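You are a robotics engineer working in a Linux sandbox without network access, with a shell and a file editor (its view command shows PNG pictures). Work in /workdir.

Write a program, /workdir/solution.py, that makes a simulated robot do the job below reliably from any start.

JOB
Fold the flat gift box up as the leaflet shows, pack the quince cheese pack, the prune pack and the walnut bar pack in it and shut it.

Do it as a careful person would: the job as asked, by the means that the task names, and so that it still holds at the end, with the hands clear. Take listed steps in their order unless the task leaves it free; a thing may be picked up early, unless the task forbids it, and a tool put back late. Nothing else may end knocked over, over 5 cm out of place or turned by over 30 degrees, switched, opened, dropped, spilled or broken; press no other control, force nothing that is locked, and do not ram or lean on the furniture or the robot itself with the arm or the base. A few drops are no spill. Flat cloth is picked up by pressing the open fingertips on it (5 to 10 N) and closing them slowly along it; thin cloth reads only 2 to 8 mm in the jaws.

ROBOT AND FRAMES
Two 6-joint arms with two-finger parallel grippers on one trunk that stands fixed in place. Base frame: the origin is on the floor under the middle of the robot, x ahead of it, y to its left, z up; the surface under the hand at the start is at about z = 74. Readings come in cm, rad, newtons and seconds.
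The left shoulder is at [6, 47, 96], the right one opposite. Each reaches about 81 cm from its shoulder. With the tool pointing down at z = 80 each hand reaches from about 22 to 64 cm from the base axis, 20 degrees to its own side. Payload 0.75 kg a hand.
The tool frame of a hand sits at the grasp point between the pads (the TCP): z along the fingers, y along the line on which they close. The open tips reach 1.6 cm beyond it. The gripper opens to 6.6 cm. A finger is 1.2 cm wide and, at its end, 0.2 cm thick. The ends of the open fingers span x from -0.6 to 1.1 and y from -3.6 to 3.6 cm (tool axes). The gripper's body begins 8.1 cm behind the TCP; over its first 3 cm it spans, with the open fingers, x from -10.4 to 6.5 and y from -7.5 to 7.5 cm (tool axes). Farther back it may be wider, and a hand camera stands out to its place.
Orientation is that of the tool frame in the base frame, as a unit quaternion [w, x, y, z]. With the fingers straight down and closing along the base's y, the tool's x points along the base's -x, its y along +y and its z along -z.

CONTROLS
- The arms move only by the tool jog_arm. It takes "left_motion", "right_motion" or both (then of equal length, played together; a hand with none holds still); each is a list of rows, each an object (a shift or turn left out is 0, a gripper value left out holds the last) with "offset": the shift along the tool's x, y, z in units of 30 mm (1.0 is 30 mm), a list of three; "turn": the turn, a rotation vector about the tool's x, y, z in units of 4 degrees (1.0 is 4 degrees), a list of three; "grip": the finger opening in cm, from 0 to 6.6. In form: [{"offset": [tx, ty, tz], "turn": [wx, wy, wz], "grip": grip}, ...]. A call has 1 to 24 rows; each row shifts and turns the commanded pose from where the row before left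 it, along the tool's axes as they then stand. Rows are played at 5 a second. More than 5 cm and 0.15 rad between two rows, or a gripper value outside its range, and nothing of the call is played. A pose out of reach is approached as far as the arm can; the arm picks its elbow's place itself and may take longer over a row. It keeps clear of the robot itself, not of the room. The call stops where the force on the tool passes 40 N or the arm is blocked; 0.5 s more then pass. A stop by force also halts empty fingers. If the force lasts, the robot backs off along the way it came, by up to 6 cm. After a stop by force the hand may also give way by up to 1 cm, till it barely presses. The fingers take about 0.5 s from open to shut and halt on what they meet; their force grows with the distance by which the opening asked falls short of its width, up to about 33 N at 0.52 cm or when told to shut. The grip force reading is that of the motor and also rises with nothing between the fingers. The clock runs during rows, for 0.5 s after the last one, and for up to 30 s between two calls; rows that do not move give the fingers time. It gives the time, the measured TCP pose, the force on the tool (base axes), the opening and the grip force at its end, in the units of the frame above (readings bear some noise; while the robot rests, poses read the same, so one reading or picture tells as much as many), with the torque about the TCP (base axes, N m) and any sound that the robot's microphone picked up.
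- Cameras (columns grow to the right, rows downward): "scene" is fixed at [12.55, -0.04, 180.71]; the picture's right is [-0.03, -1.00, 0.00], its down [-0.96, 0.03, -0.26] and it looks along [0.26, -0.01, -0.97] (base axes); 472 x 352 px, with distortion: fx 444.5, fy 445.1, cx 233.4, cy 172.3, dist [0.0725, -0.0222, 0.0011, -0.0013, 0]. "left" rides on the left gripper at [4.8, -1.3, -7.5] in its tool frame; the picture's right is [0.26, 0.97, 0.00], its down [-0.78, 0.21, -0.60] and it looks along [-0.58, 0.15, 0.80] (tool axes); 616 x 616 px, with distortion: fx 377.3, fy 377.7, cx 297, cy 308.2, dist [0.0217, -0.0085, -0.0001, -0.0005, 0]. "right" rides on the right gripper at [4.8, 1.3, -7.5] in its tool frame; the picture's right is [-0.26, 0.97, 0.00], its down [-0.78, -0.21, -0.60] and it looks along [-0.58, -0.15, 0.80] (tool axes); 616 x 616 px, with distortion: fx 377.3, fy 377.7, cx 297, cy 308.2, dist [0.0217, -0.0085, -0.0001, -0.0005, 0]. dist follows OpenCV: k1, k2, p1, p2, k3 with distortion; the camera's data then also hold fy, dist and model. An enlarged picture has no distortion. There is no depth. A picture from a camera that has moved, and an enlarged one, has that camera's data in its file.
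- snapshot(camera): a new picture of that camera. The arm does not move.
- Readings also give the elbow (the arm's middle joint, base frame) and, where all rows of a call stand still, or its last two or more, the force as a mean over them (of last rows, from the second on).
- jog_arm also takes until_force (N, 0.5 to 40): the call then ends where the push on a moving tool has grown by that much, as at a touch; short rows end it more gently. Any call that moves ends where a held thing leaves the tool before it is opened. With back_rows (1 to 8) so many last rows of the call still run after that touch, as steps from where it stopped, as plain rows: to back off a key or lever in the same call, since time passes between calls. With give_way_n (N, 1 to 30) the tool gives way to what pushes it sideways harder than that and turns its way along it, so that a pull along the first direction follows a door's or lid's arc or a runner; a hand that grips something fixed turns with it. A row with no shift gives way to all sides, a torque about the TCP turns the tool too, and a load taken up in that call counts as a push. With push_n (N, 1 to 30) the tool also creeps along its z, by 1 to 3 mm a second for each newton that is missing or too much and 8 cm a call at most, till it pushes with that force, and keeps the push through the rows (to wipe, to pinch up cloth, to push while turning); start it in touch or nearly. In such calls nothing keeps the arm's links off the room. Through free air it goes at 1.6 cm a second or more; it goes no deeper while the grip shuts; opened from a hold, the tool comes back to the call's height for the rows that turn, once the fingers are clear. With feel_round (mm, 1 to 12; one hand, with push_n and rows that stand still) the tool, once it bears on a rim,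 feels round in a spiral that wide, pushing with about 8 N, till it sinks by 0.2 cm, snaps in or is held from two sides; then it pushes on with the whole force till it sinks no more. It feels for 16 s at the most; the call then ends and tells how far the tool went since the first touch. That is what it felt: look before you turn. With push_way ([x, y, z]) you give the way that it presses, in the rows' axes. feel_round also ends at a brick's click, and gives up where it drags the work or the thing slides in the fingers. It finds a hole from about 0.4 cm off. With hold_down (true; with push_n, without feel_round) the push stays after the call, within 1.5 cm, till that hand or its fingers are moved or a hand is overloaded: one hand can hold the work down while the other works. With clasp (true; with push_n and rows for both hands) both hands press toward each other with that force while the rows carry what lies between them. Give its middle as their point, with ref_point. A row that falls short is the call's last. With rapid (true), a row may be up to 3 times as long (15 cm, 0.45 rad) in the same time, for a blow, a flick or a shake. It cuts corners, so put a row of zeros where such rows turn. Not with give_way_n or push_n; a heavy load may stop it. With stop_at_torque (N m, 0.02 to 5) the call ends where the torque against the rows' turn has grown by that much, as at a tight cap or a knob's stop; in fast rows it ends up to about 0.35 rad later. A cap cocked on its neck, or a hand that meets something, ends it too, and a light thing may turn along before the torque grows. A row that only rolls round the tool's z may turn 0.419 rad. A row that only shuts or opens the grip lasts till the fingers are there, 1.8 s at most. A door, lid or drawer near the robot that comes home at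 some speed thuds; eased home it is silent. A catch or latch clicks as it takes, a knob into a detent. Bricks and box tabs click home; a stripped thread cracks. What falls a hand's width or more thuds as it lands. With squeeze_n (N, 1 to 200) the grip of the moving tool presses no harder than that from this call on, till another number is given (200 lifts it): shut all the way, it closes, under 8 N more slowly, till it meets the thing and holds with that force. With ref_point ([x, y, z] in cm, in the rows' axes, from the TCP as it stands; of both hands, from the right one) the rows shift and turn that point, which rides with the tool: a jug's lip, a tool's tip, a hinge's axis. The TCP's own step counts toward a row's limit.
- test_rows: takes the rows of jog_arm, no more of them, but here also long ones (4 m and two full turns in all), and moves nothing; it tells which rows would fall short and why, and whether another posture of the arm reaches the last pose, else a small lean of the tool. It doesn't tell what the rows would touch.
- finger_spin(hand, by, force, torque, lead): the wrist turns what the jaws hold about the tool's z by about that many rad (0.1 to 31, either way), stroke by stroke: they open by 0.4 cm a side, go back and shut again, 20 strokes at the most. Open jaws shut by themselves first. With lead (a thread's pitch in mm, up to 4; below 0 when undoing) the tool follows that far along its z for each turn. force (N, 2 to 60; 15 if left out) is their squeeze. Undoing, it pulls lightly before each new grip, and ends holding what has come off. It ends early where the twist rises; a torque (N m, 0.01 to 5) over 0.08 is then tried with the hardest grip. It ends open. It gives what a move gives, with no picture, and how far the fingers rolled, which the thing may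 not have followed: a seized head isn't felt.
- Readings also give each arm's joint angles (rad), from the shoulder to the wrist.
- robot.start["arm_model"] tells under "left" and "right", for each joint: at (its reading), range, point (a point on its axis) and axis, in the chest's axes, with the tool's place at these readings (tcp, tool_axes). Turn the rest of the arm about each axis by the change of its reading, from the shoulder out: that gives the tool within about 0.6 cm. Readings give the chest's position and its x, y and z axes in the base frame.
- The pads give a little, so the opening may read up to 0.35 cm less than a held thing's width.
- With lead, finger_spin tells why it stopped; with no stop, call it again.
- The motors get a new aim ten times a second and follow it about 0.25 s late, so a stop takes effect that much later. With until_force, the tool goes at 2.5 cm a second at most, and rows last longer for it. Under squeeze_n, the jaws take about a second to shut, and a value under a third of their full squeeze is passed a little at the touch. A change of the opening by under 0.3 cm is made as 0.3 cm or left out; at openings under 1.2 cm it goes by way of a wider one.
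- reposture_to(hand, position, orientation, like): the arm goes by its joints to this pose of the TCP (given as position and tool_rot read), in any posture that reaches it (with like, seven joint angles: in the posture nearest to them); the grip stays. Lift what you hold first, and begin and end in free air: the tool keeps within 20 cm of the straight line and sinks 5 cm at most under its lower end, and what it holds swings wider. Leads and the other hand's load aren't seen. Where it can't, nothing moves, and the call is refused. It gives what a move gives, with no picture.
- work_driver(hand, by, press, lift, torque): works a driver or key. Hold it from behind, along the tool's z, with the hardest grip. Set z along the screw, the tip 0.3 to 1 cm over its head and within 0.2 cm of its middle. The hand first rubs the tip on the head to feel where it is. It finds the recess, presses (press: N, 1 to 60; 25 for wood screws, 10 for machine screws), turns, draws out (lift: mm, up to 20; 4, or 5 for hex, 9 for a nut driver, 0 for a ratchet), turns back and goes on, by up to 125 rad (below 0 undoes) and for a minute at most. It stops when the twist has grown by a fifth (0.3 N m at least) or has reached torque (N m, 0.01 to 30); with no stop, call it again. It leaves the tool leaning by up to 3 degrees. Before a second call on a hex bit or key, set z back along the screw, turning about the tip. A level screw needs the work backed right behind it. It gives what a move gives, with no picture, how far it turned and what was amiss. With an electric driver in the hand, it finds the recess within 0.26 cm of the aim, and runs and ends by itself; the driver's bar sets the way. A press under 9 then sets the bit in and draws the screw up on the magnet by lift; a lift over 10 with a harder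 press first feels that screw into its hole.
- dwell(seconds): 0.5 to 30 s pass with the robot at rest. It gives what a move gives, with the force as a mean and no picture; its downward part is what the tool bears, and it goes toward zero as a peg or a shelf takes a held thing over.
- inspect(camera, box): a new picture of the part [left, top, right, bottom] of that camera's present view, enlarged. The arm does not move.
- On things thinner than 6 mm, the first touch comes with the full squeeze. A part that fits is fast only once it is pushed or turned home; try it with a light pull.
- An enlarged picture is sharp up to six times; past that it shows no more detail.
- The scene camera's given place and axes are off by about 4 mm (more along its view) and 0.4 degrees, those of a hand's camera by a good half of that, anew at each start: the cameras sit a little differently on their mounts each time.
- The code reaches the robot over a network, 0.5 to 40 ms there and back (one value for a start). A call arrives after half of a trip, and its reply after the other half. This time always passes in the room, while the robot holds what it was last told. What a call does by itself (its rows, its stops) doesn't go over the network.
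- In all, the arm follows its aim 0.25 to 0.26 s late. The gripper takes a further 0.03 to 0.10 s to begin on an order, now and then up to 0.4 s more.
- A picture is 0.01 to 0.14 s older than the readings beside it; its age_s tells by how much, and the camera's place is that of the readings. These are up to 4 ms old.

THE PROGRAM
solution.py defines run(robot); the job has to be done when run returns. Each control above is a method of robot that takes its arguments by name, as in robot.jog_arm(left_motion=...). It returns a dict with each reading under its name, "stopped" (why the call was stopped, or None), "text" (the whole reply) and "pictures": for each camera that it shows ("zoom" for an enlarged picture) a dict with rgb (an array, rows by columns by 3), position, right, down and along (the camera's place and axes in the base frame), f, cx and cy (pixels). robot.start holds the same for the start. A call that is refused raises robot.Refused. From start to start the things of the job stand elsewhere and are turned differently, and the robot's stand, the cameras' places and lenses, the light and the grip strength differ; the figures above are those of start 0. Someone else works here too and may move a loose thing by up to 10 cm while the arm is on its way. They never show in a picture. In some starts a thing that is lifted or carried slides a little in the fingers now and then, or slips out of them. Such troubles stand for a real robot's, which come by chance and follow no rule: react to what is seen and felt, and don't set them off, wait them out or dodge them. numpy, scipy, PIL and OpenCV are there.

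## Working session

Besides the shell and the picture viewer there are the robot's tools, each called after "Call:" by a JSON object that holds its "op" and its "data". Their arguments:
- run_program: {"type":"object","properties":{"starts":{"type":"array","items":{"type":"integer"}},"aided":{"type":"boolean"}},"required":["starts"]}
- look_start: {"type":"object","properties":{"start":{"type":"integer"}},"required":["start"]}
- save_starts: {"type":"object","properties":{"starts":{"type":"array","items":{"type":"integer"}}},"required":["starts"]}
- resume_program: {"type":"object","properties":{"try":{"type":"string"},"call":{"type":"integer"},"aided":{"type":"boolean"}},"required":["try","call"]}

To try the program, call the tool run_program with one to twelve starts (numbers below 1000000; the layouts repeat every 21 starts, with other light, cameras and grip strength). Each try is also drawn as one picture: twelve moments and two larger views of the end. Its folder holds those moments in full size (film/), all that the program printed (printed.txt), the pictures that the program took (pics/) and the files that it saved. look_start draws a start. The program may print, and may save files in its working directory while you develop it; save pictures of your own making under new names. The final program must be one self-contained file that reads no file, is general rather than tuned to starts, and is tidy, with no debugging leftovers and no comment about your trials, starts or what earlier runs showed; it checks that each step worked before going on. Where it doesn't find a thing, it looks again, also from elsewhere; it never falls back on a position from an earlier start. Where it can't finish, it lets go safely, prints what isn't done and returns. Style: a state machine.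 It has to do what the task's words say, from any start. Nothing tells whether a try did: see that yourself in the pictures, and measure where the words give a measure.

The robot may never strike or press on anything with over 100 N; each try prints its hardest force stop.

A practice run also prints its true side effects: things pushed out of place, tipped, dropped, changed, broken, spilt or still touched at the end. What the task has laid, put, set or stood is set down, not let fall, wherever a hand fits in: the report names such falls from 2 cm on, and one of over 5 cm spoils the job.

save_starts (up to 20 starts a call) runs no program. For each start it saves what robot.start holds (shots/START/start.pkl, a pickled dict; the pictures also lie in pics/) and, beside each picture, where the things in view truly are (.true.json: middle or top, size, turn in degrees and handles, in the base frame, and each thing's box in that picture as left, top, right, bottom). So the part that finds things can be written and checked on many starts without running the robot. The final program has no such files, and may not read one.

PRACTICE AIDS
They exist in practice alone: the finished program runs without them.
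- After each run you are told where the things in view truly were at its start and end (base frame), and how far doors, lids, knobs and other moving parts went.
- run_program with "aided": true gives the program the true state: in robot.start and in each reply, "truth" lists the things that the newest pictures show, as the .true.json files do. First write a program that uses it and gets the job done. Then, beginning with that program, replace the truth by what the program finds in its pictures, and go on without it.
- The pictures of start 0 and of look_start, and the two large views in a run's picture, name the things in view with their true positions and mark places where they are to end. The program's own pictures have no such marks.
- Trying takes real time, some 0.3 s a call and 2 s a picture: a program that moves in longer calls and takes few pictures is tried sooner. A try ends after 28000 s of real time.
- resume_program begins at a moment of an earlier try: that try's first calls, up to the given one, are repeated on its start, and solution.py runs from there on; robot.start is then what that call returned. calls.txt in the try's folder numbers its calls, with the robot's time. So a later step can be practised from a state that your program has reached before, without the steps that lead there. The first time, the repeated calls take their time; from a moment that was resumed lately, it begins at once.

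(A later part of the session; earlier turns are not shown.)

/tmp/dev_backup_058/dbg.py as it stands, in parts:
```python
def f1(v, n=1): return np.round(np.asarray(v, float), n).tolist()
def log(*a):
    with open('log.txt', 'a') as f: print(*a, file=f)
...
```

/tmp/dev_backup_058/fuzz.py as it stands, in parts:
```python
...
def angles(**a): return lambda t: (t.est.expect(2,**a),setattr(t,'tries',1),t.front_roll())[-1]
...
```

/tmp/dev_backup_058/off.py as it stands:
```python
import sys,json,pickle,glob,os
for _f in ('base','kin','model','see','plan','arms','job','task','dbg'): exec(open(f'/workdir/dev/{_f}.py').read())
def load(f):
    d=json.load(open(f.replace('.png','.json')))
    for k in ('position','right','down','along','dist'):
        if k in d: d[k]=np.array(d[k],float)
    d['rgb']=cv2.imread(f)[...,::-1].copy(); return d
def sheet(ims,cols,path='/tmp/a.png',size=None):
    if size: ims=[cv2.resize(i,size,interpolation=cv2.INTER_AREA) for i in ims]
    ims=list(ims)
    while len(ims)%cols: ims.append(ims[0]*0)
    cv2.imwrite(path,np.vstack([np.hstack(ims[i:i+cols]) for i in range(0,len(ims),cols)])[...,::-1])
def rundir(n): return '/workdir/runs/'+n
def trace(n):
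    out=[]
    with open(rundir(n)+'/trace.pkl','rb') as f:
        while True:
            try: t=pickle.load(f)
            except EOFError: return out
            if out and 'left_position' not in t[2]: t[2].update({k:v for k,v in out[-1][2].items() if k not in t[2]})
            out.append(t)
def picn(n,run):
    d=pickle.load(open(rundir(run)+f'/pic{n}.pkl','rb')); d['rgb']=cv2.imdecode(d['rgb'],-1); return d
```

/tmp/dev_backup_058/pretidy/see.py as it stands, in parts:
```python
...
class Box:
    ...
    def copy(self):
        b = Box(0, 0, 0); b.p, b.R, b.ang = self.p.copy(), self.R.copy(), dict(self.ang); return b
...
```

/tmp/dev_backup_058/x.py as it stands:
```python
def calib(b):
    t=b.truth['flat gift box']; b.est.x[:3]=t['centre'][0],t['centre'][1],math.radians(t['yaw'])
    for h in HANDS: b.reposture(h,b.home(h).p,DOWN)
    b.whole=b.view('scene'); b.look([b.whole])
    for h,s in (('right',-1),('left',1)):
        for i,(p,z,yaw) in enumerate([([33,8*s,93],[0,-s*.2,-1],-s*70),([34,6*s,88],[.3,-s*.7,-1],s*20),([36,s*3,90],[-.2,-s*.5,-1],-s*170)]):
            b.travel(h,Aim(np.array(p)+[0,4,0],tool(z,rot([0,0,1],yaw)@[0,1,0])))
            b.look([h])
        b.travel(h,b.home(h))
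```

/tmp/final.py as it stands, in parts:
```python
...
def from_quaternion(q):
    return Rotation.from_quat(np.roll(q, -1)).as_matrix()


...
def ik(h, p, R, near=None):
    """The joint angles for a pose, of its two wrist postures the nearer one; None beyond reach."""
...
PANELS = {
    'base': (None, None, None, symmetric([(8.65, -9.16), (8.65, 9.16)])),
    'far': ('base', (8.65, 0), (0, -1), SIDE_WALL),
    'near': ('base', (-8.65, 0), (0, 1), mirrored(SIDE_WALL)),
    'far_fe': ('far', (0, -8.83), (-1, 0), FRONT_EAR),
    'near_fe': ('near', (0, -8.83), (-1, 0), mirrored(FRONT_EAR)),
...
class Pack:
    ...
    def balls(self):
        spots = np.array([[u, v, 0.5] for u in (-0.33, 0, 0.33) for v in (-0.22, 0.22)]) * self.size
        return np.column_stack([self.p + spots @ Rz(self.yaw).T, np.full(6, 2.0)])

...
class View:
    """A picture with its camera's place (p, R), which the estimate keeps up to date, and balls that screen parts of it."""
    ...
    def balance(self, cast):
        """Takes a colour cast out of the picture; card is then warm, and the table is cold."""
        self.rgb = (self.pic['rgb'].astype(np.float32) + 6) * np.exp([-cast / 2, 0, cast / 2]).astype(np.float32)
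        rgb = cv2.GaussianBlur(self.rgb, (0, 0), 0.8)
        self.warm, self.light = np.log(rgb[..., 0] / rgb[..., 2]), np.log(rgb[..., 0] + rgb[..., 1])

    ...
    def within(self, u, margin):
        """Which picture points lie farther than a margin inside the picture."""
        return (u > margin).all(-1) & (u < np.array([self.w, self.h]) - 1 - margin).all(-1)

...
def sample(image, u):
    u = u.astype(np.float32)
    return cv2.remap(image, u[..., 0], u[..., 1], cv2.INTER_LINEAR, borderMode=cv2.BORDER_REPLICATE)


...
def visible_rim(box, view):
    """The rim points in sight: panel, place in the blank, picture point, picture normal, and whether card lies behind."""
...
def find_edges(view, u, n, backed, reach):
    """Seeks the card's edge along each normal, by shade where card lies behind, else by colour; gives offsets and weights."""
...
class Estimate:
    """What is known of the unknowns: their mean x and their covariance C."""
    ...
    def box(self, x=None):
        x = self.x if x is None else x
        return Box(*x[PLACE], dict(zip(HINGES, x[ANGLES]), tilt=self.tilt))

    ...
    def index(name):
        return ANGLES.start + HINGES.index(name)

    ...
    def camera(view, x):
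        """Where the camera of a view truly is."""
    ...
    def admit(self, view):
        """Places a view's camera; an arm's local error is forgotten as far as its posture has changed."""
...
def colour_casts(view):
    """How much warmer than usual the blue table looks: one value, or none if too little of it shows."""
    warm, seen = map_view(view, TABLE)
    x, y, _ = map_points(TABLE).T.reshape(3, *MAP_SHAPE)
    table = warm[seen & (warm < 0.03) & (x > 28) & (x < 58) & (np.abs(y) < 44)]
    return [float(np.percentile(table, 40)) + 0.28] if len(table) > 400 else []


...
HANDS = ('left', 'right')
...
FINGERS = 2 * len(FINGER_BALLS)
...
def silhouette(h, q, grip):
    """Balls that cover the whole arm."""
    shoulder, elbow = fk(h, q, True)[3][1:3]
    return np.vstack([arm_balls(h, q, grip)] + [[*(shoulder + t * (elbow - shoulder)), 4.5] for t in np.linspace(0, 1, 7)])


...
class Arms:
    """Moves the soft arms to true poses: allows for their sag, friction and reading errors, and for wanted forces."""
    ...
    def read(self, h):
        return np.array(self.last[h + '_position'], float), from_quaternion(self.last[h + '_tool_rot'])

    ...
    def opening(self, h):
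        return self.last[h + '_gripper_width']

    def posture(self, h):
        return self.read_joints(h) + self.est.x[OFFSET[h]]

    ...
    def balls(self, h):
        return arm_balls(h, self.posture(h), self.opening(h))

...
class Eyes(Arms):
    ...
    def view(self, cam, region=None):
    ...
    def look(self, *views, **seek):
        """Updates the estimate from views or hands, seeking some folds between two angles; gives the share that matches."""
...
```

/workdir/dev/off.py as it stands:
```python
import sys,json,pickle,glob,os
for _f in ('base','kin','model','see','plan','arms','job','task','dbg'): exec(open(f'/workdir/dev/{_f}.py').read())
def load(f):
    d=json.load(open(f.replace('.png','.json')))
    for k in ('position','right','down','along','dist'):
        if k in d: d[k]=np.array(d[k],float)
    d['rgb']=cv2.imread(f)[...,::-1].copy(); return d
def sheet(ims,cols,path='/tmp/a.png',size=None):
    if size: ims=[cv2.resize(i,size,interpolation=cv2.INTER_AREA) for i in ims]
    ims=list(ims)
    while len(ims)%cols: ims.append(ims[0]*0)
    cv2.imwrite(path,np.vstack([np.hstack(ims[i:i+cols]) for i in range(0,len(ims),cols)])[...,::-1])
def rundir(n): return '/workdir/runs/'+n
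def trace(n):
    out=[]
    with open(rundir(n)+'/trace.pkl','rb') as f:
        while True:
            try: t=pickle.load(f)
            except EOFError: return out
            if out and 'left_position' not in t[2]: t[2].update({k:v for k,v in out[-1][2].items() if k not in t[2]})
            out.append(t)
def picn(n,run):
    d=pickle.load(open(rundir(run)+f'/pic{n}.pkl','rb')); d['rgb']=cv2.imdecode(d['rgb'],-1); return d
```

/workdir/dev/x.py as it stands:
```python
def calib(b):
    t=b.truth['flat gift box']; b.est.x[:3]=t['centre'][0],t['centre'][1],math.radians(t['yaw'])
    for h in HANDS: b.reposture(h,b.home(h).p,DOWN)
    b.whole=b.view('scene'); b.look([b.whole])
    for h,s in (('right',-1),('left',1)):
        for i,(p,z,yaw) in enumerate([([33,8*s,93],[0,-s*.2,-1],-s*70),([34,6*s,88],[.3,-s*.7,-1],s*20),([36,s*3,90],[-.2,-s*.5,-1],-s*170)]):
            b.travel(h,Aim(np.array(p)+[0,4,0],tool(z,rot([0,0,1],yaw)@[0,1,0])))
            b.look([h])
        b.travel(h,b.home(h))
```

View /workdir/runs/059_start45/film.png

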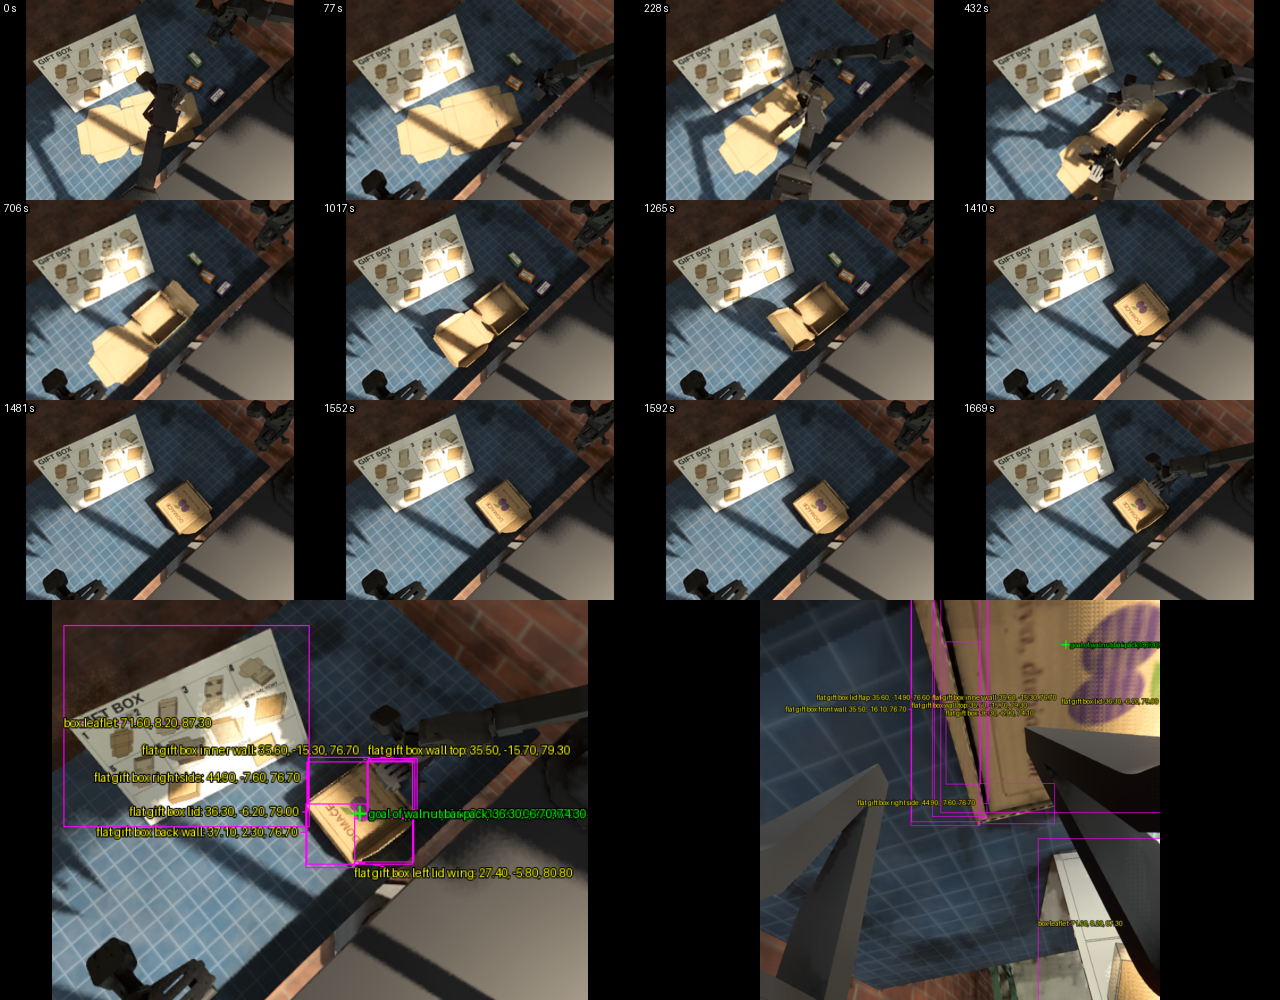

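```bash
cd /workdir/dev; awk '/== wings_in/{p=1} /== pack/{p=0} p' ../runs/059_start45/log.txt | grep -v "bear\|choose" | sed "s/'far': [0-9]*, 'near'.*'inner': [0-9]*, //; s/'//g" | cut -c1-170 | head -90
```

```text
== wings_in n=410 t=827 real=1440
[412] look r* 0.56 59 d=[38.3,4.4,-0.8]  {back: 33} 
[416] clamp r:[-0.2,-9.0,1.4] e=[-0.2,-0.1,-0.4] F=[-3,-2,4] g=0.83  
[418] look l* 0.23 109 d=[38.3,4.4,-0.8]  {back: 33} 
[419] look s* 0.48 197 d=[38.3,4.3,-0.7]  {back: 33} 
[421] shut l:[11.2,24.1,10.6] e=[0.2,-0.3,0.8] F=[6,0,0] g=0.21  
[422] far_wing l:[7.3,22.7,12.8] e=[0.2,-0.3,0.8] F=[7,-2,-5] g=0.18  
[428] look s* 0.50 257 d=[38.4,4.2,-0.5]  {back: 33, far_wing: 66} 
   find [39.0, 4.0, -0.01] 0.66
[430] look s* 0.50 261 d=[38.5,4.2,-0.5]  {back: 33, far_wing: 66} 
== wings_in n=430 t=873 real=1524
[432] look r 0.66 69 d=[38.4,4.3,-0.5]  {back: 33, far_wing: 66} 
[436] clamp r:[0.2,-8.8,2.0] e=[0.2,0.1,0.2] F=[-4,-7,6] g=0.85  
[438] look l* 0.27 135 d=[38.4,4.3,-0.6]  {back: 33, far_wing: 66} 
[439] look s* 0.41 177 d=[38.4,4.3,-0.6]  {back: 33, far_wing: 66} 
[441] shut l:[-10.9,24.3,10.0] e=[0.1,-0.2,0.3] F=[-2,4,1] g=0.18  
[442] near_wing l:[-7.1,23.1,12.1] e=[0.0,-0.0,0.3] F=[-7,2,2] g=0.18  
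[448] look s* 0.49 278 d=[38.6,4.3,-0.6]  {back: 33, far_wing: 66, near_wing: 86} 
   find [39.0, 4.0, -0.01] 0.71
[450] look s* 0.50 280 d=[38.6,4.4,-0.6]  {back: 33, far_wing: 66, near_wing: 86} 
== wings_in n=450 t=917 real=1593
== flap_in n=450 t=917 real=1593
[452] look r 0.64 66 d=[38.6,4.4,-0.6]  {back: 33, far_wing: 66, near_wing: 86} 
[456] clamp r:[-0.1,-8.8,1.9] e=[-0.1,0.0,0.1] F=[-8,-8,6] g=0.85  
[458] look l* 0.29 63 d=[38.6,4.4,-0.6]  {back: 33, far_wing: 66, near_wing: 86} 
[459] look s* 0.44 206 d=[38.6,4.4,-0.6]  {back: 33, far_wing: 66, near_wing: 86} 
[461] shut l:[0.4,29.4,13.5] e=[0.4,-0.2,0.4] F=[-5,-1,4] g=0.18  
[462] flap l:[0.4,30.0,6.1] e=[0.4,0.3,0.6] F=[-4,8,4] g=0.18  
[468] look s* 0.50 279 d=[38.6,4.5,-0.3]  {back: 22, far_wing: 66, near_wing: 86, flap: 68} 
   find [39.0, 4.5, -0.01] 0.65
[470] look s* 0.50 283 d=[38.6,4.5,-0.3]  {back: 22, far_wing: 66, near_wing: 86, flap: 68} 
== wings_upright n=470 t=959 real=1658
   place [35.0, -6.0, -0.09] 1.6
[472] look r 0.62 63 d=[38.6,4.5,-0.3]  {back: 22, far_wing: 66, near_wing: 86, flap: 68} 
[476] clamp r:[-0.3,-8.8,1.7] e=[-0.3,0.1,-0.1] F=[-5,-8,7] g=0.83  
[480] look s* 0.43 241 d=[35.0,-5.7,-4.4]  {back: 21, far_wing: 66, near_wing: 86, flap: 69} 
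   find [35.5, -5.5, -0.09] 0.59
[482] look s* 0.42 235 d=[35.0,-5.7,-4.4]  {back: 21, far_wing: 66, near_wing: 86, flap: 69} 
[484] look r* 0.12 8 d=[35.0,-5.7,-4.4]  {back: 21, far_wing: 66, near_wing: 86, flap: 69} 
[485] look s* 0.38 137 d=[35.0,-5.6,-4.4]  {back: 21, far_wing: 66, near_wing: 86, flap: 69} 
[492] look l* 0.21 18 d=[35.0,-5.6,-4.4]  {far_wing: 66, near_wing: 86, flap: 69} 
[493] look s* 0.42 139 d=[35.5,-5.8,-2.5]  {far_wing: 66, near_wing: 86, flap: 71} 
  STOP 495 stopped in row 1 (left hand): the force on the tool passed its limit at 41 N (the readings are from after the stop); the commanded pose is now the mea
SETBACK wings_upright 495 stopped in row 1 (left hand): the force on the tool passed its limit at 41 N (the readings are from after the stop); the commanded pose is now t
[504] look s* 0.38 219 d=[35.2,-6.2,-4.0]  {far_wing: 50, near_wing: 86, flap: 71} 
   find [35.5, -7.0, -0.11] 0.56
[506] look s* 0.40 226 d=[35.2,-6.2,-4.3]  {far_wing: 53, near_wing: 86, flap: 71} 
== wings_upright n=506 t=1016 real=1738
[508] look r* 0.03 2 d=[35.2,-6.2,-4.3]  {far_wing: 53, near_wing: 86, flap: 71} 
[509] look s* 0.28 113 d=[35.2,-6.2,-4.3]  {far_wing: 53, near_wing: 86, flap: 71} 
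SETBACK wings_upright 509 the box is not where it was
[514] look s* 0.39 225 d=[35.2,-6.2,-4.1]  {far_wing: 50, near_wing: 86, flap: 71} 
   find [35.0, -7.0, -0.11] 0.58
[516] look s* 0.38 218 d=[35.2,-6.2,-4.3]  {far_wing: 53, near_wing: 86, flap: 71} 
== wings_upright n=516 t=1032 real=1762
[518] look r* 0.05 3 d=[35.2,-6.2,-4.1]  {far_wing: 50, near_wing: 86, flap: 71} 
[519] look s* 0.31 122 d=[35.2,-6.2,-4.1]  {far_wing: 50, near_wing: 86, flap: 71} 
[524] look l* 0.18 39 d=[35.2,-6.2,-4.1]  {far_wing: 50, near_wing: 86, flap: 71} 
[525] look s* 0.36 136 d=[35.4,-6.2,-2.7]  {far_wing: 50, near_wing: 86, flap: 72} 
[526] beside l:[11.7,23.5,2.0] e=[-0.1,-0.2,-0.1] F=[1,-1,3] g=4.9  
[528] over l:[5.4,24.0,1.7] e=[0.7,0.6,0.1] F=[14,-4,-2] g=3.54  
[529] held l:[5.2,24.0,1.7] e=[0.5,0.6,0.1] F=[9,-2,0] g=3.52  
[534] look s* 0.43 237 d=[35.7,-6.3,-1.5]  {far_wing: 81, near_wing: 86, flap: 71} 
   find [36.0, -7.0, -0.05] 0.58
[536] look s* 0.46 251 d=[35.7,-6.4,-1.4]  {far_wing: 81, near_wing: 86, flap: 72} 
SETBACK wings_upright 536 the fold "far_wing" has sprung back
[539] look s* 0.46 254 d=[35.7,-6.4,-1.3]  {back: 3, far_wing: 81, near_wing: 86, flap: 72} 
   find [36.0, -6.5, -0.02] 0.58
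[541] look s* 0.47 257 d=[35.7,-6.4,-1.2]  {back: 2, far_wing: 80, near_wing: 86, flap: 72} 
== wings_upright n=541 t=1084 real=1845
[543] look r* 0.05 4 d=[35.7,-6.4,-1.2]  {back: 2, far_wing: 80, near_wing: 86, flap: 72} 
[544] look s* 0.33 131 d=[35.7,-6.4,-1.3]  {back: 3, far_wing: 80, near_wing: 86, flap: 72} 
[548] look l* 0.27 34 d=[35.7,-6.4,-1.2]  {far_wing: 80, near_wing: 86, flap: 71} 
[549] look s* 0.33 127 d=[35.7,-6.2,-0.9]  {far_wing: 80, near_wing: 86, flap: 71} 
[551] beside l:[9.8,23.5,3.1] e=[-0.1,-0.2,0.0] F=[2,-1,4] g=3.59  
[553] over l:[4.7,24.0,1.3] e=[0.2,0.6,-0.2] F=[11,-4,-2] g=3.61  
[554] held l:[4.6,23.9,1.3] e=[0.1,0.5,-0.1] F=[8,-2,-2] g=3.61  
[559] look s* 0.46 251 d=[35.9,-6.3,-0.2]  {back: 3, far_wing: 87, near_wing: 86, flap: 71} 
   find [36.5, -6.5, -0.02] 0.58
[561] look s* 0.47 256 d=[35.9,-6.3,-0.1]  {back: 2, far_wing: 87, near_wing: 86, flap: 71} 
== wings_upright n=561 t=1132 real=1921
   place [35.0, -6.0, -0.09] 1.6
[563] look r 0.65 67 d=[35.9,-6.3,-0.1]  {back: 3, far_wing: 87, near_wing: 86, flap: 71} 
[567] clamp r:[-0.0,-8.9,1.7] e=[-0.0,-0.1,-0.0] F=[-3,-8,4] g=0.83  
[571] look s* 0.44 249 d=[34.9,-5.9,-4.9]  {back: 3, far_wing: 87, near_wing: 86, flap: 71} 
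   find [35.0, -6.5, -0.09] 0.59
[573] look s* 0.47 266 d=[34.9,-5.9,-5.0]  {back: 3, far_wing: 87, near_wing: 86, flap: 71} 
[575] look r* 0.06 4 d=[34.9,-5.9,-5.0]  {back: 3, far_wing: 87, near_wing: 86, flap: 71} 
[576] look s* 0.35 139 d=[34.9,-5.9,-5.0]  {back: 3, far_wing: 87, near_wing: 86, flap: 71} 
[582] look l* 0.22 18 d=[34.9,-5.9,-5.0]  {far_wing: 87, near_wing: 86, flap: 71} 
```

```bash
cd /workdir/dev; awk '/def fold_wing/{p=1} /def tuck\(/{p=0} p' job.py
```

```text
    def fold_wing(self, name, top=115):
        s = outward_sign(name)
        self.guide(name, (s * 11.0, 27.2), (-20 * s, -35 * s, -10 * s), [{name: top}], {name: 0.58 * top})
        self.survey(**{name: (0, 90)})

    def fold_flap(self, top=120):
        stages = [{'back': 20, 'flap': 60}, {'back': 10, 'flap': top}]
        self.guide('flap', (0, 33.3), (15, 30, 0), stages, {'back': 20, 'flap': 0.58 * top})
        self.survey(flap=(0, 90))

    def crease_wing(self, name, h='left'):
        """Lays a wing over onto the lid, which the other hand holds down."""
        outward, top = self.est.box().R @ X * outward_sign(name), 156 + 3 * self.tries

        def way(*option):
            aims = [self.side_push(name, *option, a).amid(LID_FLAT) for a in (60, 90, top)]
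            return [aims[0].moved(outward * 1.2 + UP * 5)] + aims

        options = [(place, lean, flip) for lean in (15, 25, 5) for place in (24, 26, 22) for flip in (1, -1)]
        option, press = self.arrange((37, -4), h, options, way, lambda *_: [(0, 16), (0, 15), (-2, 15), (2, 15)], folds=LID_FLAT)
        self.hold(OTHER[h], press, 13)
        back = self.angle('back')
        self.est.expect(2, **LID_FLAT)
        self.travel(h, way(*option)[0])
        self.confirm(h)
        self.lay_over(h, name, option, min(self.angle(name), 80), top, 3.5, 0.1)
        self.est.expect(4, back=back)
        self.survey(**{name: (50, 110)})

    def stand_lid(self, h='left', tilt=12):
        """Pushes the lid up from behind, so that it comes to rest nearly upright."""
        def aim(swing, flip, back, lid, tipped=0, **touch):
            c, s = polar(np.interp(back + lid, [20, 128], [28, 55]))
            z, folds = rot(UP, swing) @ [0, -c, -s], {'back': back, 'lid': lid, 'tilt': tipped}
            return self.against('lid', folds, (0, 29.6), z, flip * np.cross(z, UP), 0.0, **touch).amid(folds)

        def way(*option):
            start = aim(*option, self.angle('back'), self.angle('lid'), tilt, clear=1.5)
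            return [start.moved(self.est.box().R @ [0, 5, 1]), start, aim(*option, 55, 0), aim(*option, 90, 38)]

        option, _ = self.arrange((37, -3), h, list(itertools.product((0, 15, 30), (-1, 1))), way)
        tipping = self.clamp(lambda a: self.tipped(a, np.linspace(0, tilt, 6)), OTHER[h])
        self.play({OTHER[h]: tipping})
        self.est.tilt = tilt
        self.travel(h, way(*option)[0])
        self.go({h: [way(*option)[1], aim(*option, self.angle('back'), 0, tilt)]})
        self.show('under', h)
        self.play({OTHER[h]: tipping[::-1]})
        self.est.tilt = 0.0
        rise = [aim(*option, a, 0, push=0.5) for a in np.linspace(self.angle('back') + 2 * tilt, 90, 14)]
        self.go({h: rise + [aim(*option, 90, a, push=0.7) for a in np.linspace(0, 38, 7)]}, turn=7)
        self.show('stood', h)
        self.dwell(8)
        easing = [aim(*option, *angles) for angles in np.linspace((90, 38), (42, 16), 10)]
        self.go({h: easing + [aim(*option, 42, 16, clear=5)]}, turn=7)
        self.est.expect(4, back=42, lid=16)
        self.survey(back=(0, 70))

    def lower_lid(self, h='left'):
        """Pushes the lid over until the flap is about to enter the box, and keeps it there."""
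        def aim(flip, back, lid, **touch):
            folds, z = {'back': back, 'lid': lid}, leaning(Y, np.interp(back + lid, [50, 158], [50, 25]))
            return self.against('lid', folds, (0, np.interp(lid, [38, 68], [27, 23.5])), z, flip * X, 4.0, **touch).amid(folds)

        def now():
            return self.angle('back'), self.angle('lid')

        def way(flip):
            return [aim(flip, *now(), clear=5), aim(flip, *now()), aim(flip, 90, 38), aim(flip, 90, 68)]

        (flip,), _ = self.arrange((37, -3), h, FLIPS, way)
        self.travel(h, way(flip)[0])
        self.confirm(h)
        self.settle(h, 0.3)
        self.go({h: [aim(flip, *angles, push=0.5) for angles in np.linspace(now(), (90, 30), 14)]}, turn=7)
        self.show('upright', h)
        self.go({h: [aim(flip, 90, a, push=1.0) for a in np.linspace(30, 68, 16)]})
        self.settle(h, 0.3)
        self.show('lower', h)
        self.est.loosen(0.5, 1.5)
        self.est.expect(3, back=88, lid=68)
```

```bash
cd /workdir/dev; awk '/\[582\] look/{p=1} /== pack/{p=0} p' ../runs/059_start45/log.txt | grep -v "bear\|choose" | sed "s/'far': [0-9]*, 'near'.*'inner': [0-9]*, //; s/'//g" | cut -c1-150 | head -24
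cat >> off.py <<'E'
def casts_of(run,T):
    casts={c:[] for c in ('scene','left','right')}
    for n,t in enumerate(T):
        if t[4] in ('snapshot','inspect') and min(map(len,casts.values()))<3:
            v,E=view_of(run,n,T)
            if len(casts[v.cam])<3: casts[v.cam]+=colour_casts(v)
    return {c:float(np.median(x or [0])) for c,x in casts.items()}
def view_of(run,n,T,casts=None):
    p=picn(n,run); h=p['cam'].split('_')[0]; r=T[n][2]
    E=Estimate(); E.__dict__.update(copy.deepcopy(p['est']))
    q={g:ik(g,np.array(r[g+'_position']),from_quaternion(r[g+'_tool_rot']),np.delete(r[g+'_joint angles'],2)) for g in HANDS}
    v=View(p,h) if h=='scene' else View(p,h,q[h],(np.array(r[h+'_position']),from_quaternion(r[h+'_tool_rot'])))
    class R: start=r
    A=Arms(R); A.est=E
    v.screens=np.vstack([A.balls(g)[:FINGERS] if g==h else silhouette(g,A.posture(g),A.opening(g)) for g in HANDS])+[0,0,0,.2]
    E.admit(v)
    if casts: v.balance(casts[h])
    return v,E
def overlay(v,E,x=None,scale=1.5):
    x=E.x if x is None else x; v.p,v.R=E.camera(v,x)
    k,local,u,n,backed=visible_rim(E.box(x),v); off,w=find_edges(v,u,n,backed,3)
    im=cv2.resize(v.pic['rgb'],None,fx=scale,fy=scale)
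    for p,o,ww,b in zip(u,off,w,backed): cv2.circle(im,tuple(np.round((p+.5)*scale-.5).astype(int)),1 if b else 2,(0,255,0) if ww and abs(o)<1.5 else (255,0,0) if not b else (255,0,255),-1)
    return im
E
cat > /tmp/t7.py <<'E'
exec(open('/workdir/dev/off.py').read())
run='059_start45'; T=trace(run); C=casts_of(run,T); print(C); ims=[]
for n in (448,573,575,582):
    v,E=view_of(run,n,T,C); ims+=[cv2.resize(overlay(v,E,T[n+1][5]),(660,500))]
sheet(ims,2)
E
python3 /tmp/t7.py
```

```text
[582] look l* 0.22 18 d=[34.9,-5.9,-5.0]  {far_wing: 87, near_wing: 86, flap: 71} 
[583] look s* 0.36 121 d=[35.3,-5.7,-2.9]  {far_wing: 87, near_wing: 86, flap: 72} 
[586] beside l:[-9.9,25.7,2.9] e=[-0.0,-0.2,-0.1] F=[2,0,0] g=3.59  
[588] over l:[-5.0,25.7,1.5] e=[-0.0,-0.1,-0.3] F=[-7,5,3] g=3.59  
[589] held l:[-4.9,25.6,1.5] e=[0.1,-0.2,-0.3] F=[-4,3,2] g=3.59  
[594] look s* 0.48 269 d=[35.2,-6.0,-3.7]  {back: 4, far_wing: 87, near_wing: 89, flap: 72} 
   find [35.5, -6.5, -0.09] 0.59
[596] look s* 0.44 250 d=[35.2,-6.0,-3.7]  {back: 3, far_wing: 87, near_wing: 88, flap: 72} 
== wings_upright n=596 t=1201 real=2026
== lid_up n=596 t=1201 real=2026
[598] look r 0.63 65 d=[35.2,-6.0,-3.6]  {back: 4, far_wing: 87, near_wing: 89, flap: 72} 
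[601] clamp r:[0.1,-8.7,1.7] e=[0.1,0.2,-0.1] F=[-2,-1,5] g=0.83  
[604] under l:[-0.0,28.7,7.9] e=[-0.0,-0.1,-0.1] F=[7,-1,-6] g=0.0  
[606] stood l:[0.0,0.4,17.6] e=[0.0,0.4,0.1] F=[-9,16,3] g=0.0  
[612] look s* 0.48 287 d=[35.1,-6.1,-3.7]  {back: 42, lid: 17, far_wing: 87, near_wing: 89, flap: 72} 
   find [35.0, -6.5, -0.06] 0.68
[614] look s* 0.50 299 d=[35.1,-6.2,-3.7]  {back: 42, lid: 17, far_wing: 87, near_wing: 89, flap: 72} 
[616] look r 0.62 87 d=[35.2,-6.3,-3.7]  {back: 42, lid: 17, far_wing: 87, near_wing: 89, flap: 72} 
[621] seat None/None/None r:[-0.1,-8.8,5.2] e=[-0.1,-0.3,-0.3] F=[0,2,20] g=6.58  
{'scene': -0.073444367647171, 'left': -0.09034797668457029, 'right': 0.05695147693157199}
```

View /tmp/a.png

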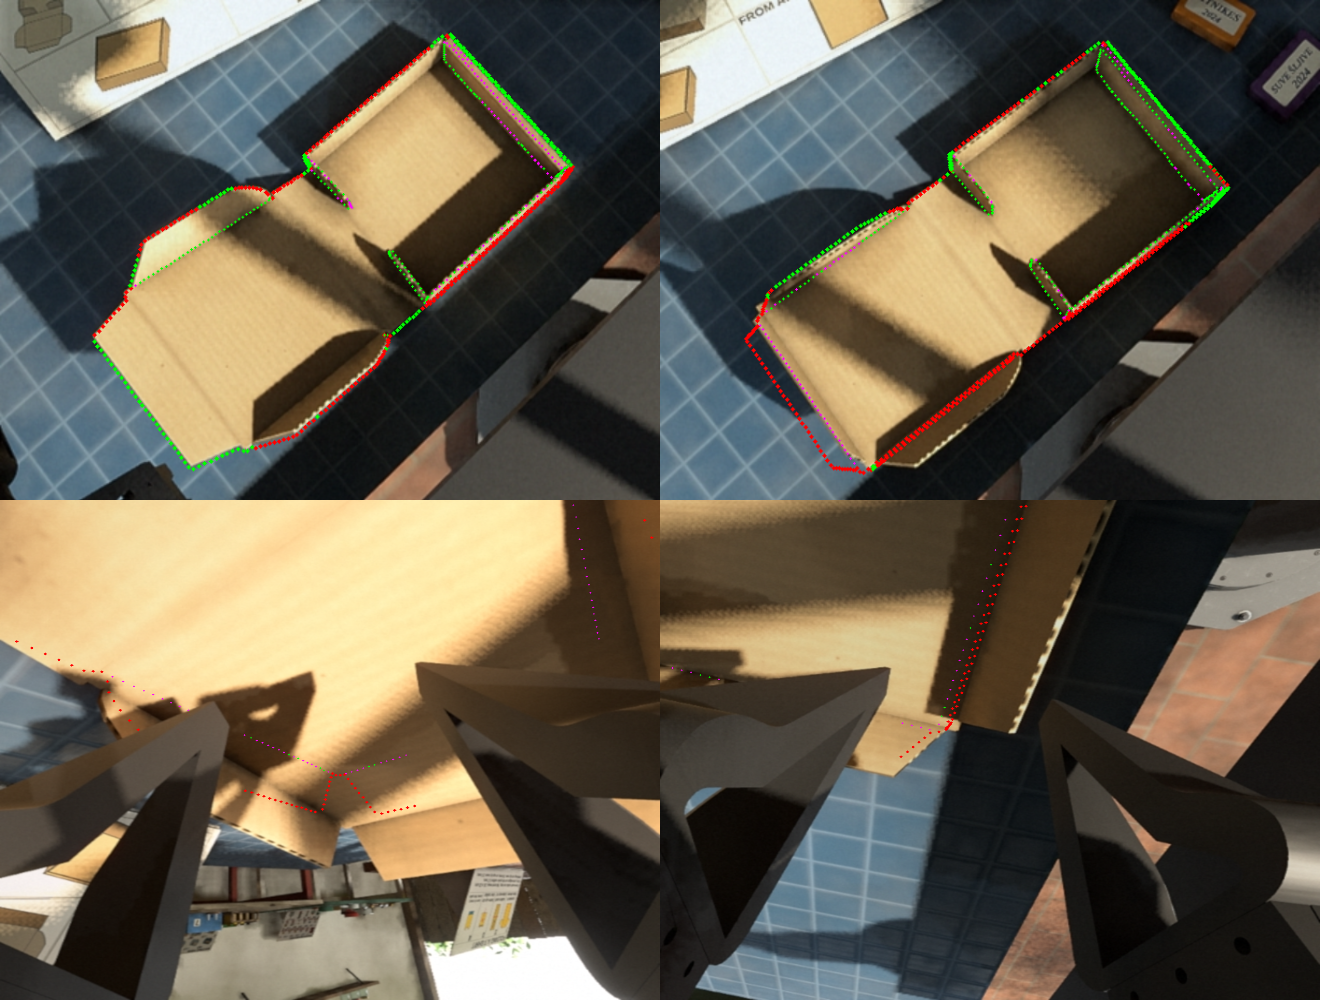

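```bash
cd /workdir/dev; cat > /tmp/t8.py <<'E'
exec(open('/workdir/dev/off.py').read())
np.set_printoptions(linewidth=200,suppress=True)
run='059_start45'; T=trace(run); C={'scene': -0.073, 'left': -0.09, 'right': 0.057}
v,E=view_of(run,448,T,C); x=T[449][5]; v.p,v.R=E.camera(v,x)
k,local,u,n,backed=visible_rim(E.box(x),v); s=np.arange(-5,9.)
for name in ('far','near','flap'):
    m=(k==list(PANELS).index(name))&~backed
    L=u[m][:,None]+n[m][:,None]*s[None,:,None]
    print(name,m.sum()); print(np.median(sample(v.warm,L),0).round(2)); print(np.median(sample(v.rgb,L),0).T[[0,2]].round(0))
for nn,pts in ((582,[(480,150),(430,330),(500,480)]),(448,[(200,95),(330,260),(425,100),(150,70)])):
    v,E=view_of(run,nn,T,C)
    for a,b in pts: print(nn,a,b,v.rgb[b-3:b+4,a-3:a+4].mean((0,1)).round(0),v.warm[b-3:b+4,a-3:a+4].mean().round(2),v.warm[b-3:b+4,a-3:a+4].std().round(2))
E
python3 /tmp/t8.py; grep -n "warm\|\.light" *.py | grep -v "^e[0-9]\|^off\|^x.py" | cut -c1-150
```

```text
far 50
[0.51 0.49 0.49 0.5  0.5  0.53 0.58 0.38 0.18 0.09 0.07 0.06 0.05 0.02]
[[246. 250. 235. 187. 191. 106.  41.  34.  33.  33.  33.  34.  33.  33.]
 [148. 154. 146. 105. 119.  61.  19.  25.  27.  29.  31.  31.  32.  33.]]
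near 50
[ 0.62  0.55  0.5   0.43  0.3   0.11 -0.   -0.03 -0.01  0.02  0.06  0.11  0.15  0.17]
[[156. 222. 231. 193. 111.  89.  91.  89.  82.  73.  64.  54.  46.  42.]
 [ 80. 128. 138. 125.  82.  85.  94.  94.  84.  71.  60.  47.  39.  35.]]
flap 46
[ 0.53  0.51  0.46  0.37  0.18 -0.06 -0.19 -0.25 -0.26 -0.27 -0.27 -0.29 -0.29 -0.29]
[[242. 243. 244. 206. 123. 110. 105.  97.  96.  97.  98.  98.  98.  97.]
 [142. 144. 155. 141. 107. 126. 133. 134. 134. 135. 135. 135. 133. 133.]]
582 480 150 [22. 24. 25.] -0.15 0.03
582 430 330 [37. 30. 23.] 0.49 0.01
582 500 480 [29. 28. 26.] 0.13 0.01
448 200 95 [48. 55. 59.] -0.21 0.02
448 330 260 [22. 26. 26.] -0.19 0.05
448 425 100 [31. 38. 45.] -0.37 0.04
448 150 70 [110. 131. 140.] -0.24 0.01
see.py:16:        """Takes a colour cast out of the picture; card is then warm, and the table is cold."""
see.py:19:        self.warm, self.light = np.log(rgb[..., 0] / rgb[..., 2]), np.log(rgb[..., 0] + rgb[..., 1])
see.py:99:    warm, light, s = sample(view.warm, line), sample(view.light, line), s[3:-3]
see.py:100:    before, after = warm[:, :-6], warm[:, 6:]
see.py:101:    drop, step = warm[:, 2:-4] - warm[:, 4:-2], np.abs(light[:, 2:-4] - light[:, 4:-2])
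see.py:261:    """The picture's warmth on the map, and which cells are in sight."""
see.py:265:    return sample(view.warm, u.reshape(*MAP_SHAPE, 2)), seen.reshape(MAP_SHAPE)
see.py:269:    """How much warmer than usual the blue table looks: one value, or none if too little of it shows."""
see.py:270:    warm, seen = map_view(view, TABLE)
see.py:272:    table = warm[seen & (warm < 0.03) & (x > 28) & (x < 58) & (np.abs(y) < 44)]
see.py:278:    warm, seen = map_view(view, TABLE)
see.py:279:    blue = cv2.morphologyEx(((warm < -0.16) & seen).astype(np.uint8), cv2.MORPH_OPEN, np.ones((3, 3), np.uint8))
see.py:287:    warm, seen = map_view(view, box.p[2])
see.py:289:    card = np.pad((((warm > 0.18) * 1.0 - (warm < -0.1)) * seen).astype(np.float32), half)
see.py:310:    warm, seen = map_view(view, box.p[2])
see.py:311:    return ((warm > 0.3) & seen & table & shadow(5.0) & ~shadow(0.7)).sum() * CELL ** 2
see.py:343:    warm, green = r - b, g - (r + b) / 2
see.py:344:    return {'quince': np.minimum((warm - 0.62) / 0.35, np.where(green > -0.06, np.inf, 0)).astype(np.float32),
see.py:345:            'prune': -green / 0.28 * (warm < 0.3),
see.py:346:            'walnut': (green - 0.22 * np.maximum(warm, 0)) / 0.24}[name]
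```

```bash
cd /workdir/dev; grep -n "FINGERS" *.py | grep -v "^e[0-9]" | cut -c1-170; awk '/^def hand_balls|^def finger_edges|^def silhouette|^def gripper/{p=1} p&&/^$/{c++; if(c%2==0)p=0} p' kin.py plan.py | head -50; grep -n -A6 "def balls" arms.py; cat replay.py | head -40
```

```text
arms.py:186:            height = balls[:FINGERS, 2].min() - TABLE
job.py:22:        arms = [self.balls(h)[:FINGERS] if h == cam else silhouette(h, self.posture(h), self.opening(h)) for h in HANDS]
off.py:38:    v.screens=np.vstack([A.balls(g)[:FINGERS] if g==h else silhouette(g,A.posture(g),A.opening(g)) for g in HANDS])+[0,0,0,.2]
plan.py:11:FINGERS = 2 * len(FINGER_BALLS)
plan.py:58:    return np.delete(balls[:FINGERS], [0, FINGERS // 2], 0)
plan.py:120:        table = np.min(balls[..., FINGERS:, 2] - balls[..., FINGERS:, 3], -1) - TABLE
plan.py:163:            least = np.minimum(least, box_gap(filled[FINGERS:], box.bent(a.folds)) + 1.2)
def finger_edges(grip, sides):
    """Points along the long edges of the tapering fingers, in tool axes."""
    u = np.arange(0, 6.5, 0.1)
    return np.vstack([np.column_stack([a * (0.6 + 0.3 * u), s * (grip / 2 + t * (0.2 + 0.4 * u)), TIP - u])
                      for s in sides for a in (1, -1) for t in (0, 1)])

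def hand_balls(grip):
    """Balls (x, y, z, radius) that cover the fingers and then the hand, in tool axes."""
    finger = FINGER_BALLS + [0, grip / 2, 0, 0]
    return np.vstack([finger, finger * [1, -1, 1, 1], HAND_BALLS])

def silhouette(h, q, grip):
    """Balls that cover the whole arm."""
    shoulder, elbow = fk(h, q, True)[3][1:3]
    return np.vstack([arm_balls(h, q, grip)] + [[*(shoulder + t * (elbow - shoulder)), 4.5] for t in np.linspace(0, 1, 7)])

79:    def balls(self, h):
80-        return arm_balls(h, self.posture(h), self.opening(h))
81-
82-    def miss(self, h):
83-        """How far a hand's working point is from its aim."""
84-        (p, R), a = self.pose(h), self.aim[h]
85-        return p - a.p + (R - a.R) @ a.at
"""replay.py SRC RUNDIR OUT: runs a program against the recorded replies of a run, and saves the calls it makes."""
import sys,pickle,json,os,re,time,numpy as np,cv2
src,rd,out=sys.argv[1:4]; rd='/workdir/runs/'+rd
T=[]
with open(rd+'/trace.pkl','rb') as f:
    while True:
        try: T.append(pickle.load(f))
        except EOFError: break
def load(f):
    d=json.load(open(f.replace('.png','.json')))
    d['rgb']=cv2.imread(f)[...,::-1].copy(); return d
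class End(BaseException): pass
class Robot:
    class Refused(Exception): pass
    def __init__(s):
        s.n=0; s.calls=[]; s.start=dict(T[0][2],pictures={'scene':load(rd+'/pics/000_scene.png')})
    def __getattr__(s,control):
        def call(**a):
            s.n+=1; json.dumps(a); s.calls.append((control,a))
            if s.n>=len(T) or T[s.n][4]!=control: print('diverged at',s.n,control,T[s.n][4] if s.n<len(T) else None); raise End
            r=dict(T[s.n][2])
            if control in('snapshot','inspect'):
                d=pickle.load(open(rd+f'/pic{s.n}.pkl','rb')); d['rgb']=cv2.imdecode(d['rgb'],-1); d.pop('est'); d.pop('cam')
                r['pictures']={a['camera'] if control=='snapshot' else 'zoom':d}
            return r
        return call
hit=set()
if os.environ.get('COV'):
    M=sys.monitoring; M.use_tool_id(1,'c')
    def line(code,n):
        if code.co_filename==src: hit.add(n)
        return M.DISABLE
    M.register_callback(1,M.events.LINE,line); M.set_events(1,M.events.LINE)
g={}; exec(compile(open(src).read(),src,'exec'),g); R=Robot(); t=time.time()
try: g['run'](R)
except End: pass
print(rd.split('/')[-1],os.path.basename(src),R.n,'of',len(T)-1,'calls %.0fs'%(time.time()-t)); pickle.dump(R.calls,open(out,'wb'))
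pickle.dump(hit,open(out+'.cov','wb'))
```

```bash
cd /workdir/dev; cat > /tmp/edges.py <<'E'
OLD=find_edges
def make(mode):
  def fe(view, u, n, backed, reach):
    s = np.arange(-reach - 3, reach + 4, 1.0)
    line = u[:, None, :] + n[:, None, :] * s[None, :, None]
    warm, light, s = sample(view.warm, line), sample(view.light, line), s[3:-3]
    before, after = warm[:, :-6], warm[:, 6:]
    drop, step = warm[:, 2:-4] - warm[:, 4:-2], np.abs(light[:, 2:-4] - light[:, 4:-2])
    on_table = (before > 0.1) & (after < -0.1) & (before - after > 0.45)
    shaded = (before > 0.3) & (after < 0.22) & (before - after > 0.27) & (light[:, 6:] < math.log(200))
    if mode=='C':
        chroma = warm * np.exp(light)
        lin = (chroma[:, 2:-4] - chroma[:, 4:-2]) / np.exp(np.maximum(light[:, :-6], light[:, 6:]))
        drop = np.sqrt(np.maximum(drop, 0) * np.maximum(lin, 0))
    if mode=='A':
        chroma = warm * np.exp(light)
        drop = (chroma[:, 2:-4] - chroma[:, 4:-2]) / np.exp(np.maximum(light[:, :-6], light[:, 6:]))
    on_table = on_table | shaded
    on_card = (before > 0.25) & (after > 0.25) & (step > 0.04)
    slope = np.where(backed[:, None], step, drop)
    score = np.where(backed[:, None], np.minimum(step, 0.3) * on_card, drop * on_table)
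    score = score * np.exp(-0.5 * (s / (0.8 * reach + 1)) ** 2) * view.within(line[:, 3:-3], 2)
    score[:, 1:-1] *= (slope[:, 1:-1] >= slope[:, :-2]) & (slope[:, 1:-1] >= slope[:, 2:])
    score[:, [0, -1]] = 0
    rows, i = np.arange(len(u)), np.clip(score.argmax(1), 1, score.shape[1] - 2)
    a, b, c = slope[rows, i - 1], slope[rows, i], slope[rows, i + 1]
    offset = s[i] + np.clip(0.5 * (a - c) / np.minimum(a - 2 * b + c, -1e-6), -0.5, 0.5)
    return offset, (score[rows, i] > 0) * np.where(backed, 0.4, 1.0)
  return fe
MODES={'old':OLD,'A':make('A'),'B':make('B'),'C':make('C')}
class Lk(Eyes):
    def __init__(s,E): s.est=copy.deepcopy(E)
    def seen(s,tag,share,good): s.res=share,good
def relook(v,E,**seek):
    L=Lk(E); L.look(v,**seek); return L.est,L.res
E
cat > /tmp/t9.py <<'E'
exec(open('/workdir/dev/off.py').read()); exec(open('/tmp/edges.py').read())
run='059_start45'; T=trace(run); C={'scene': -0.073, 'left': -0.09, 'right': 0.057}; ims=[]
for n,seek in ((428,dict(far_wing=(0,90))),(448,dict(near_wing=(0,90))),(418,{}),(438,{}),(458,{}),(468,dict(flap=(0,90))),(612,dict(near_wing=(0,110)))):
    v,E=view_of(run,n,T,C); s=f'{n}'
    for m,f in MODES.items():
        find_edges=f; E2,(sh,g)=relook(v,E,**seek); s+=f' | {m} {sh:.2f} {f1(E2.x[:2])} '+' '.join(f"{E2.box().angles[k]:.0f}" for k in ('back','far_wing','near_wing','flap'))
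        if m=='C' and n in (448,468,612,438): ims+=[cv2.resize(overlay(v,E2),(660,500))]
    print(s)
sheet(ims,2)
E
python3 /tmp/t9.py
```

```text
428 | old 0.50 [38.4, 4.2] 33 66 -0 -0 | A 0.77 [38.4, 4.4] 34 69 -0 -0 | B 0.76 [38.3, 4.2] 33 64 -0 -0 | C 0.84 [38.4, 4.3] 34 67 -0 -0
448 | old 0.49 [38.6, 4.3] 33 66 86 -0 | A 0.83 [38.6, 4.5] 34 67 68 -0 | B 0.81 [38.5, 4.4] 33 66 67 -0 | C 0.90 [38.6, 4.4] 34 67 68 -0
418 | old 0.23 [38.3, 4.4] 33 0 -0 -0 | A 0.45 [38.3, 4.4] 33 0 -0 -0 | B 0.45 [38.3, 4.4] 32 0 -0 -0 | C 0.46 [38.3, 4.4] 32 0 -0 -0
438 | old 0.27 [38.4, 4.3] 33 66 -0 -0 | A 0.53 [38.5, 4.2] 33 66 -0 -0 | B 0.48 [38.4, 4.3] 33 66 -0 -0 | C 0.50 [38.4, 4.3] 33 66 -0 -0
458 | old 0.29 [38.6, 4.4] 33 66 86 -0 | A 0.55 [38.6, 4.4] 34 66 86 -0 | B 0.45 [38.6, 4.4] 35 67 86 -0 | C 0.50 [38.6, 4.4] 35 67 86 -0
468 | old 0.50 [38.6, 4.5] 22 66 86 68 | A 0.69 [38.6, 4.6] 21 66 86 75 | B 0.73 [38.6, 4.5] 22 66 86 68 | C 0.79 [38.6, 4.5] 22 66 86 69
612 | old 0.49 [35.1, -6.1] 42 87 86 72 | A 0.60 [35.2, -6.1] 43 87 55 72 | B 0.68 [35.1, -6.1] 42 87 51 72 | C 0.72 [35.1, -6.1] 42 87 52 72
```

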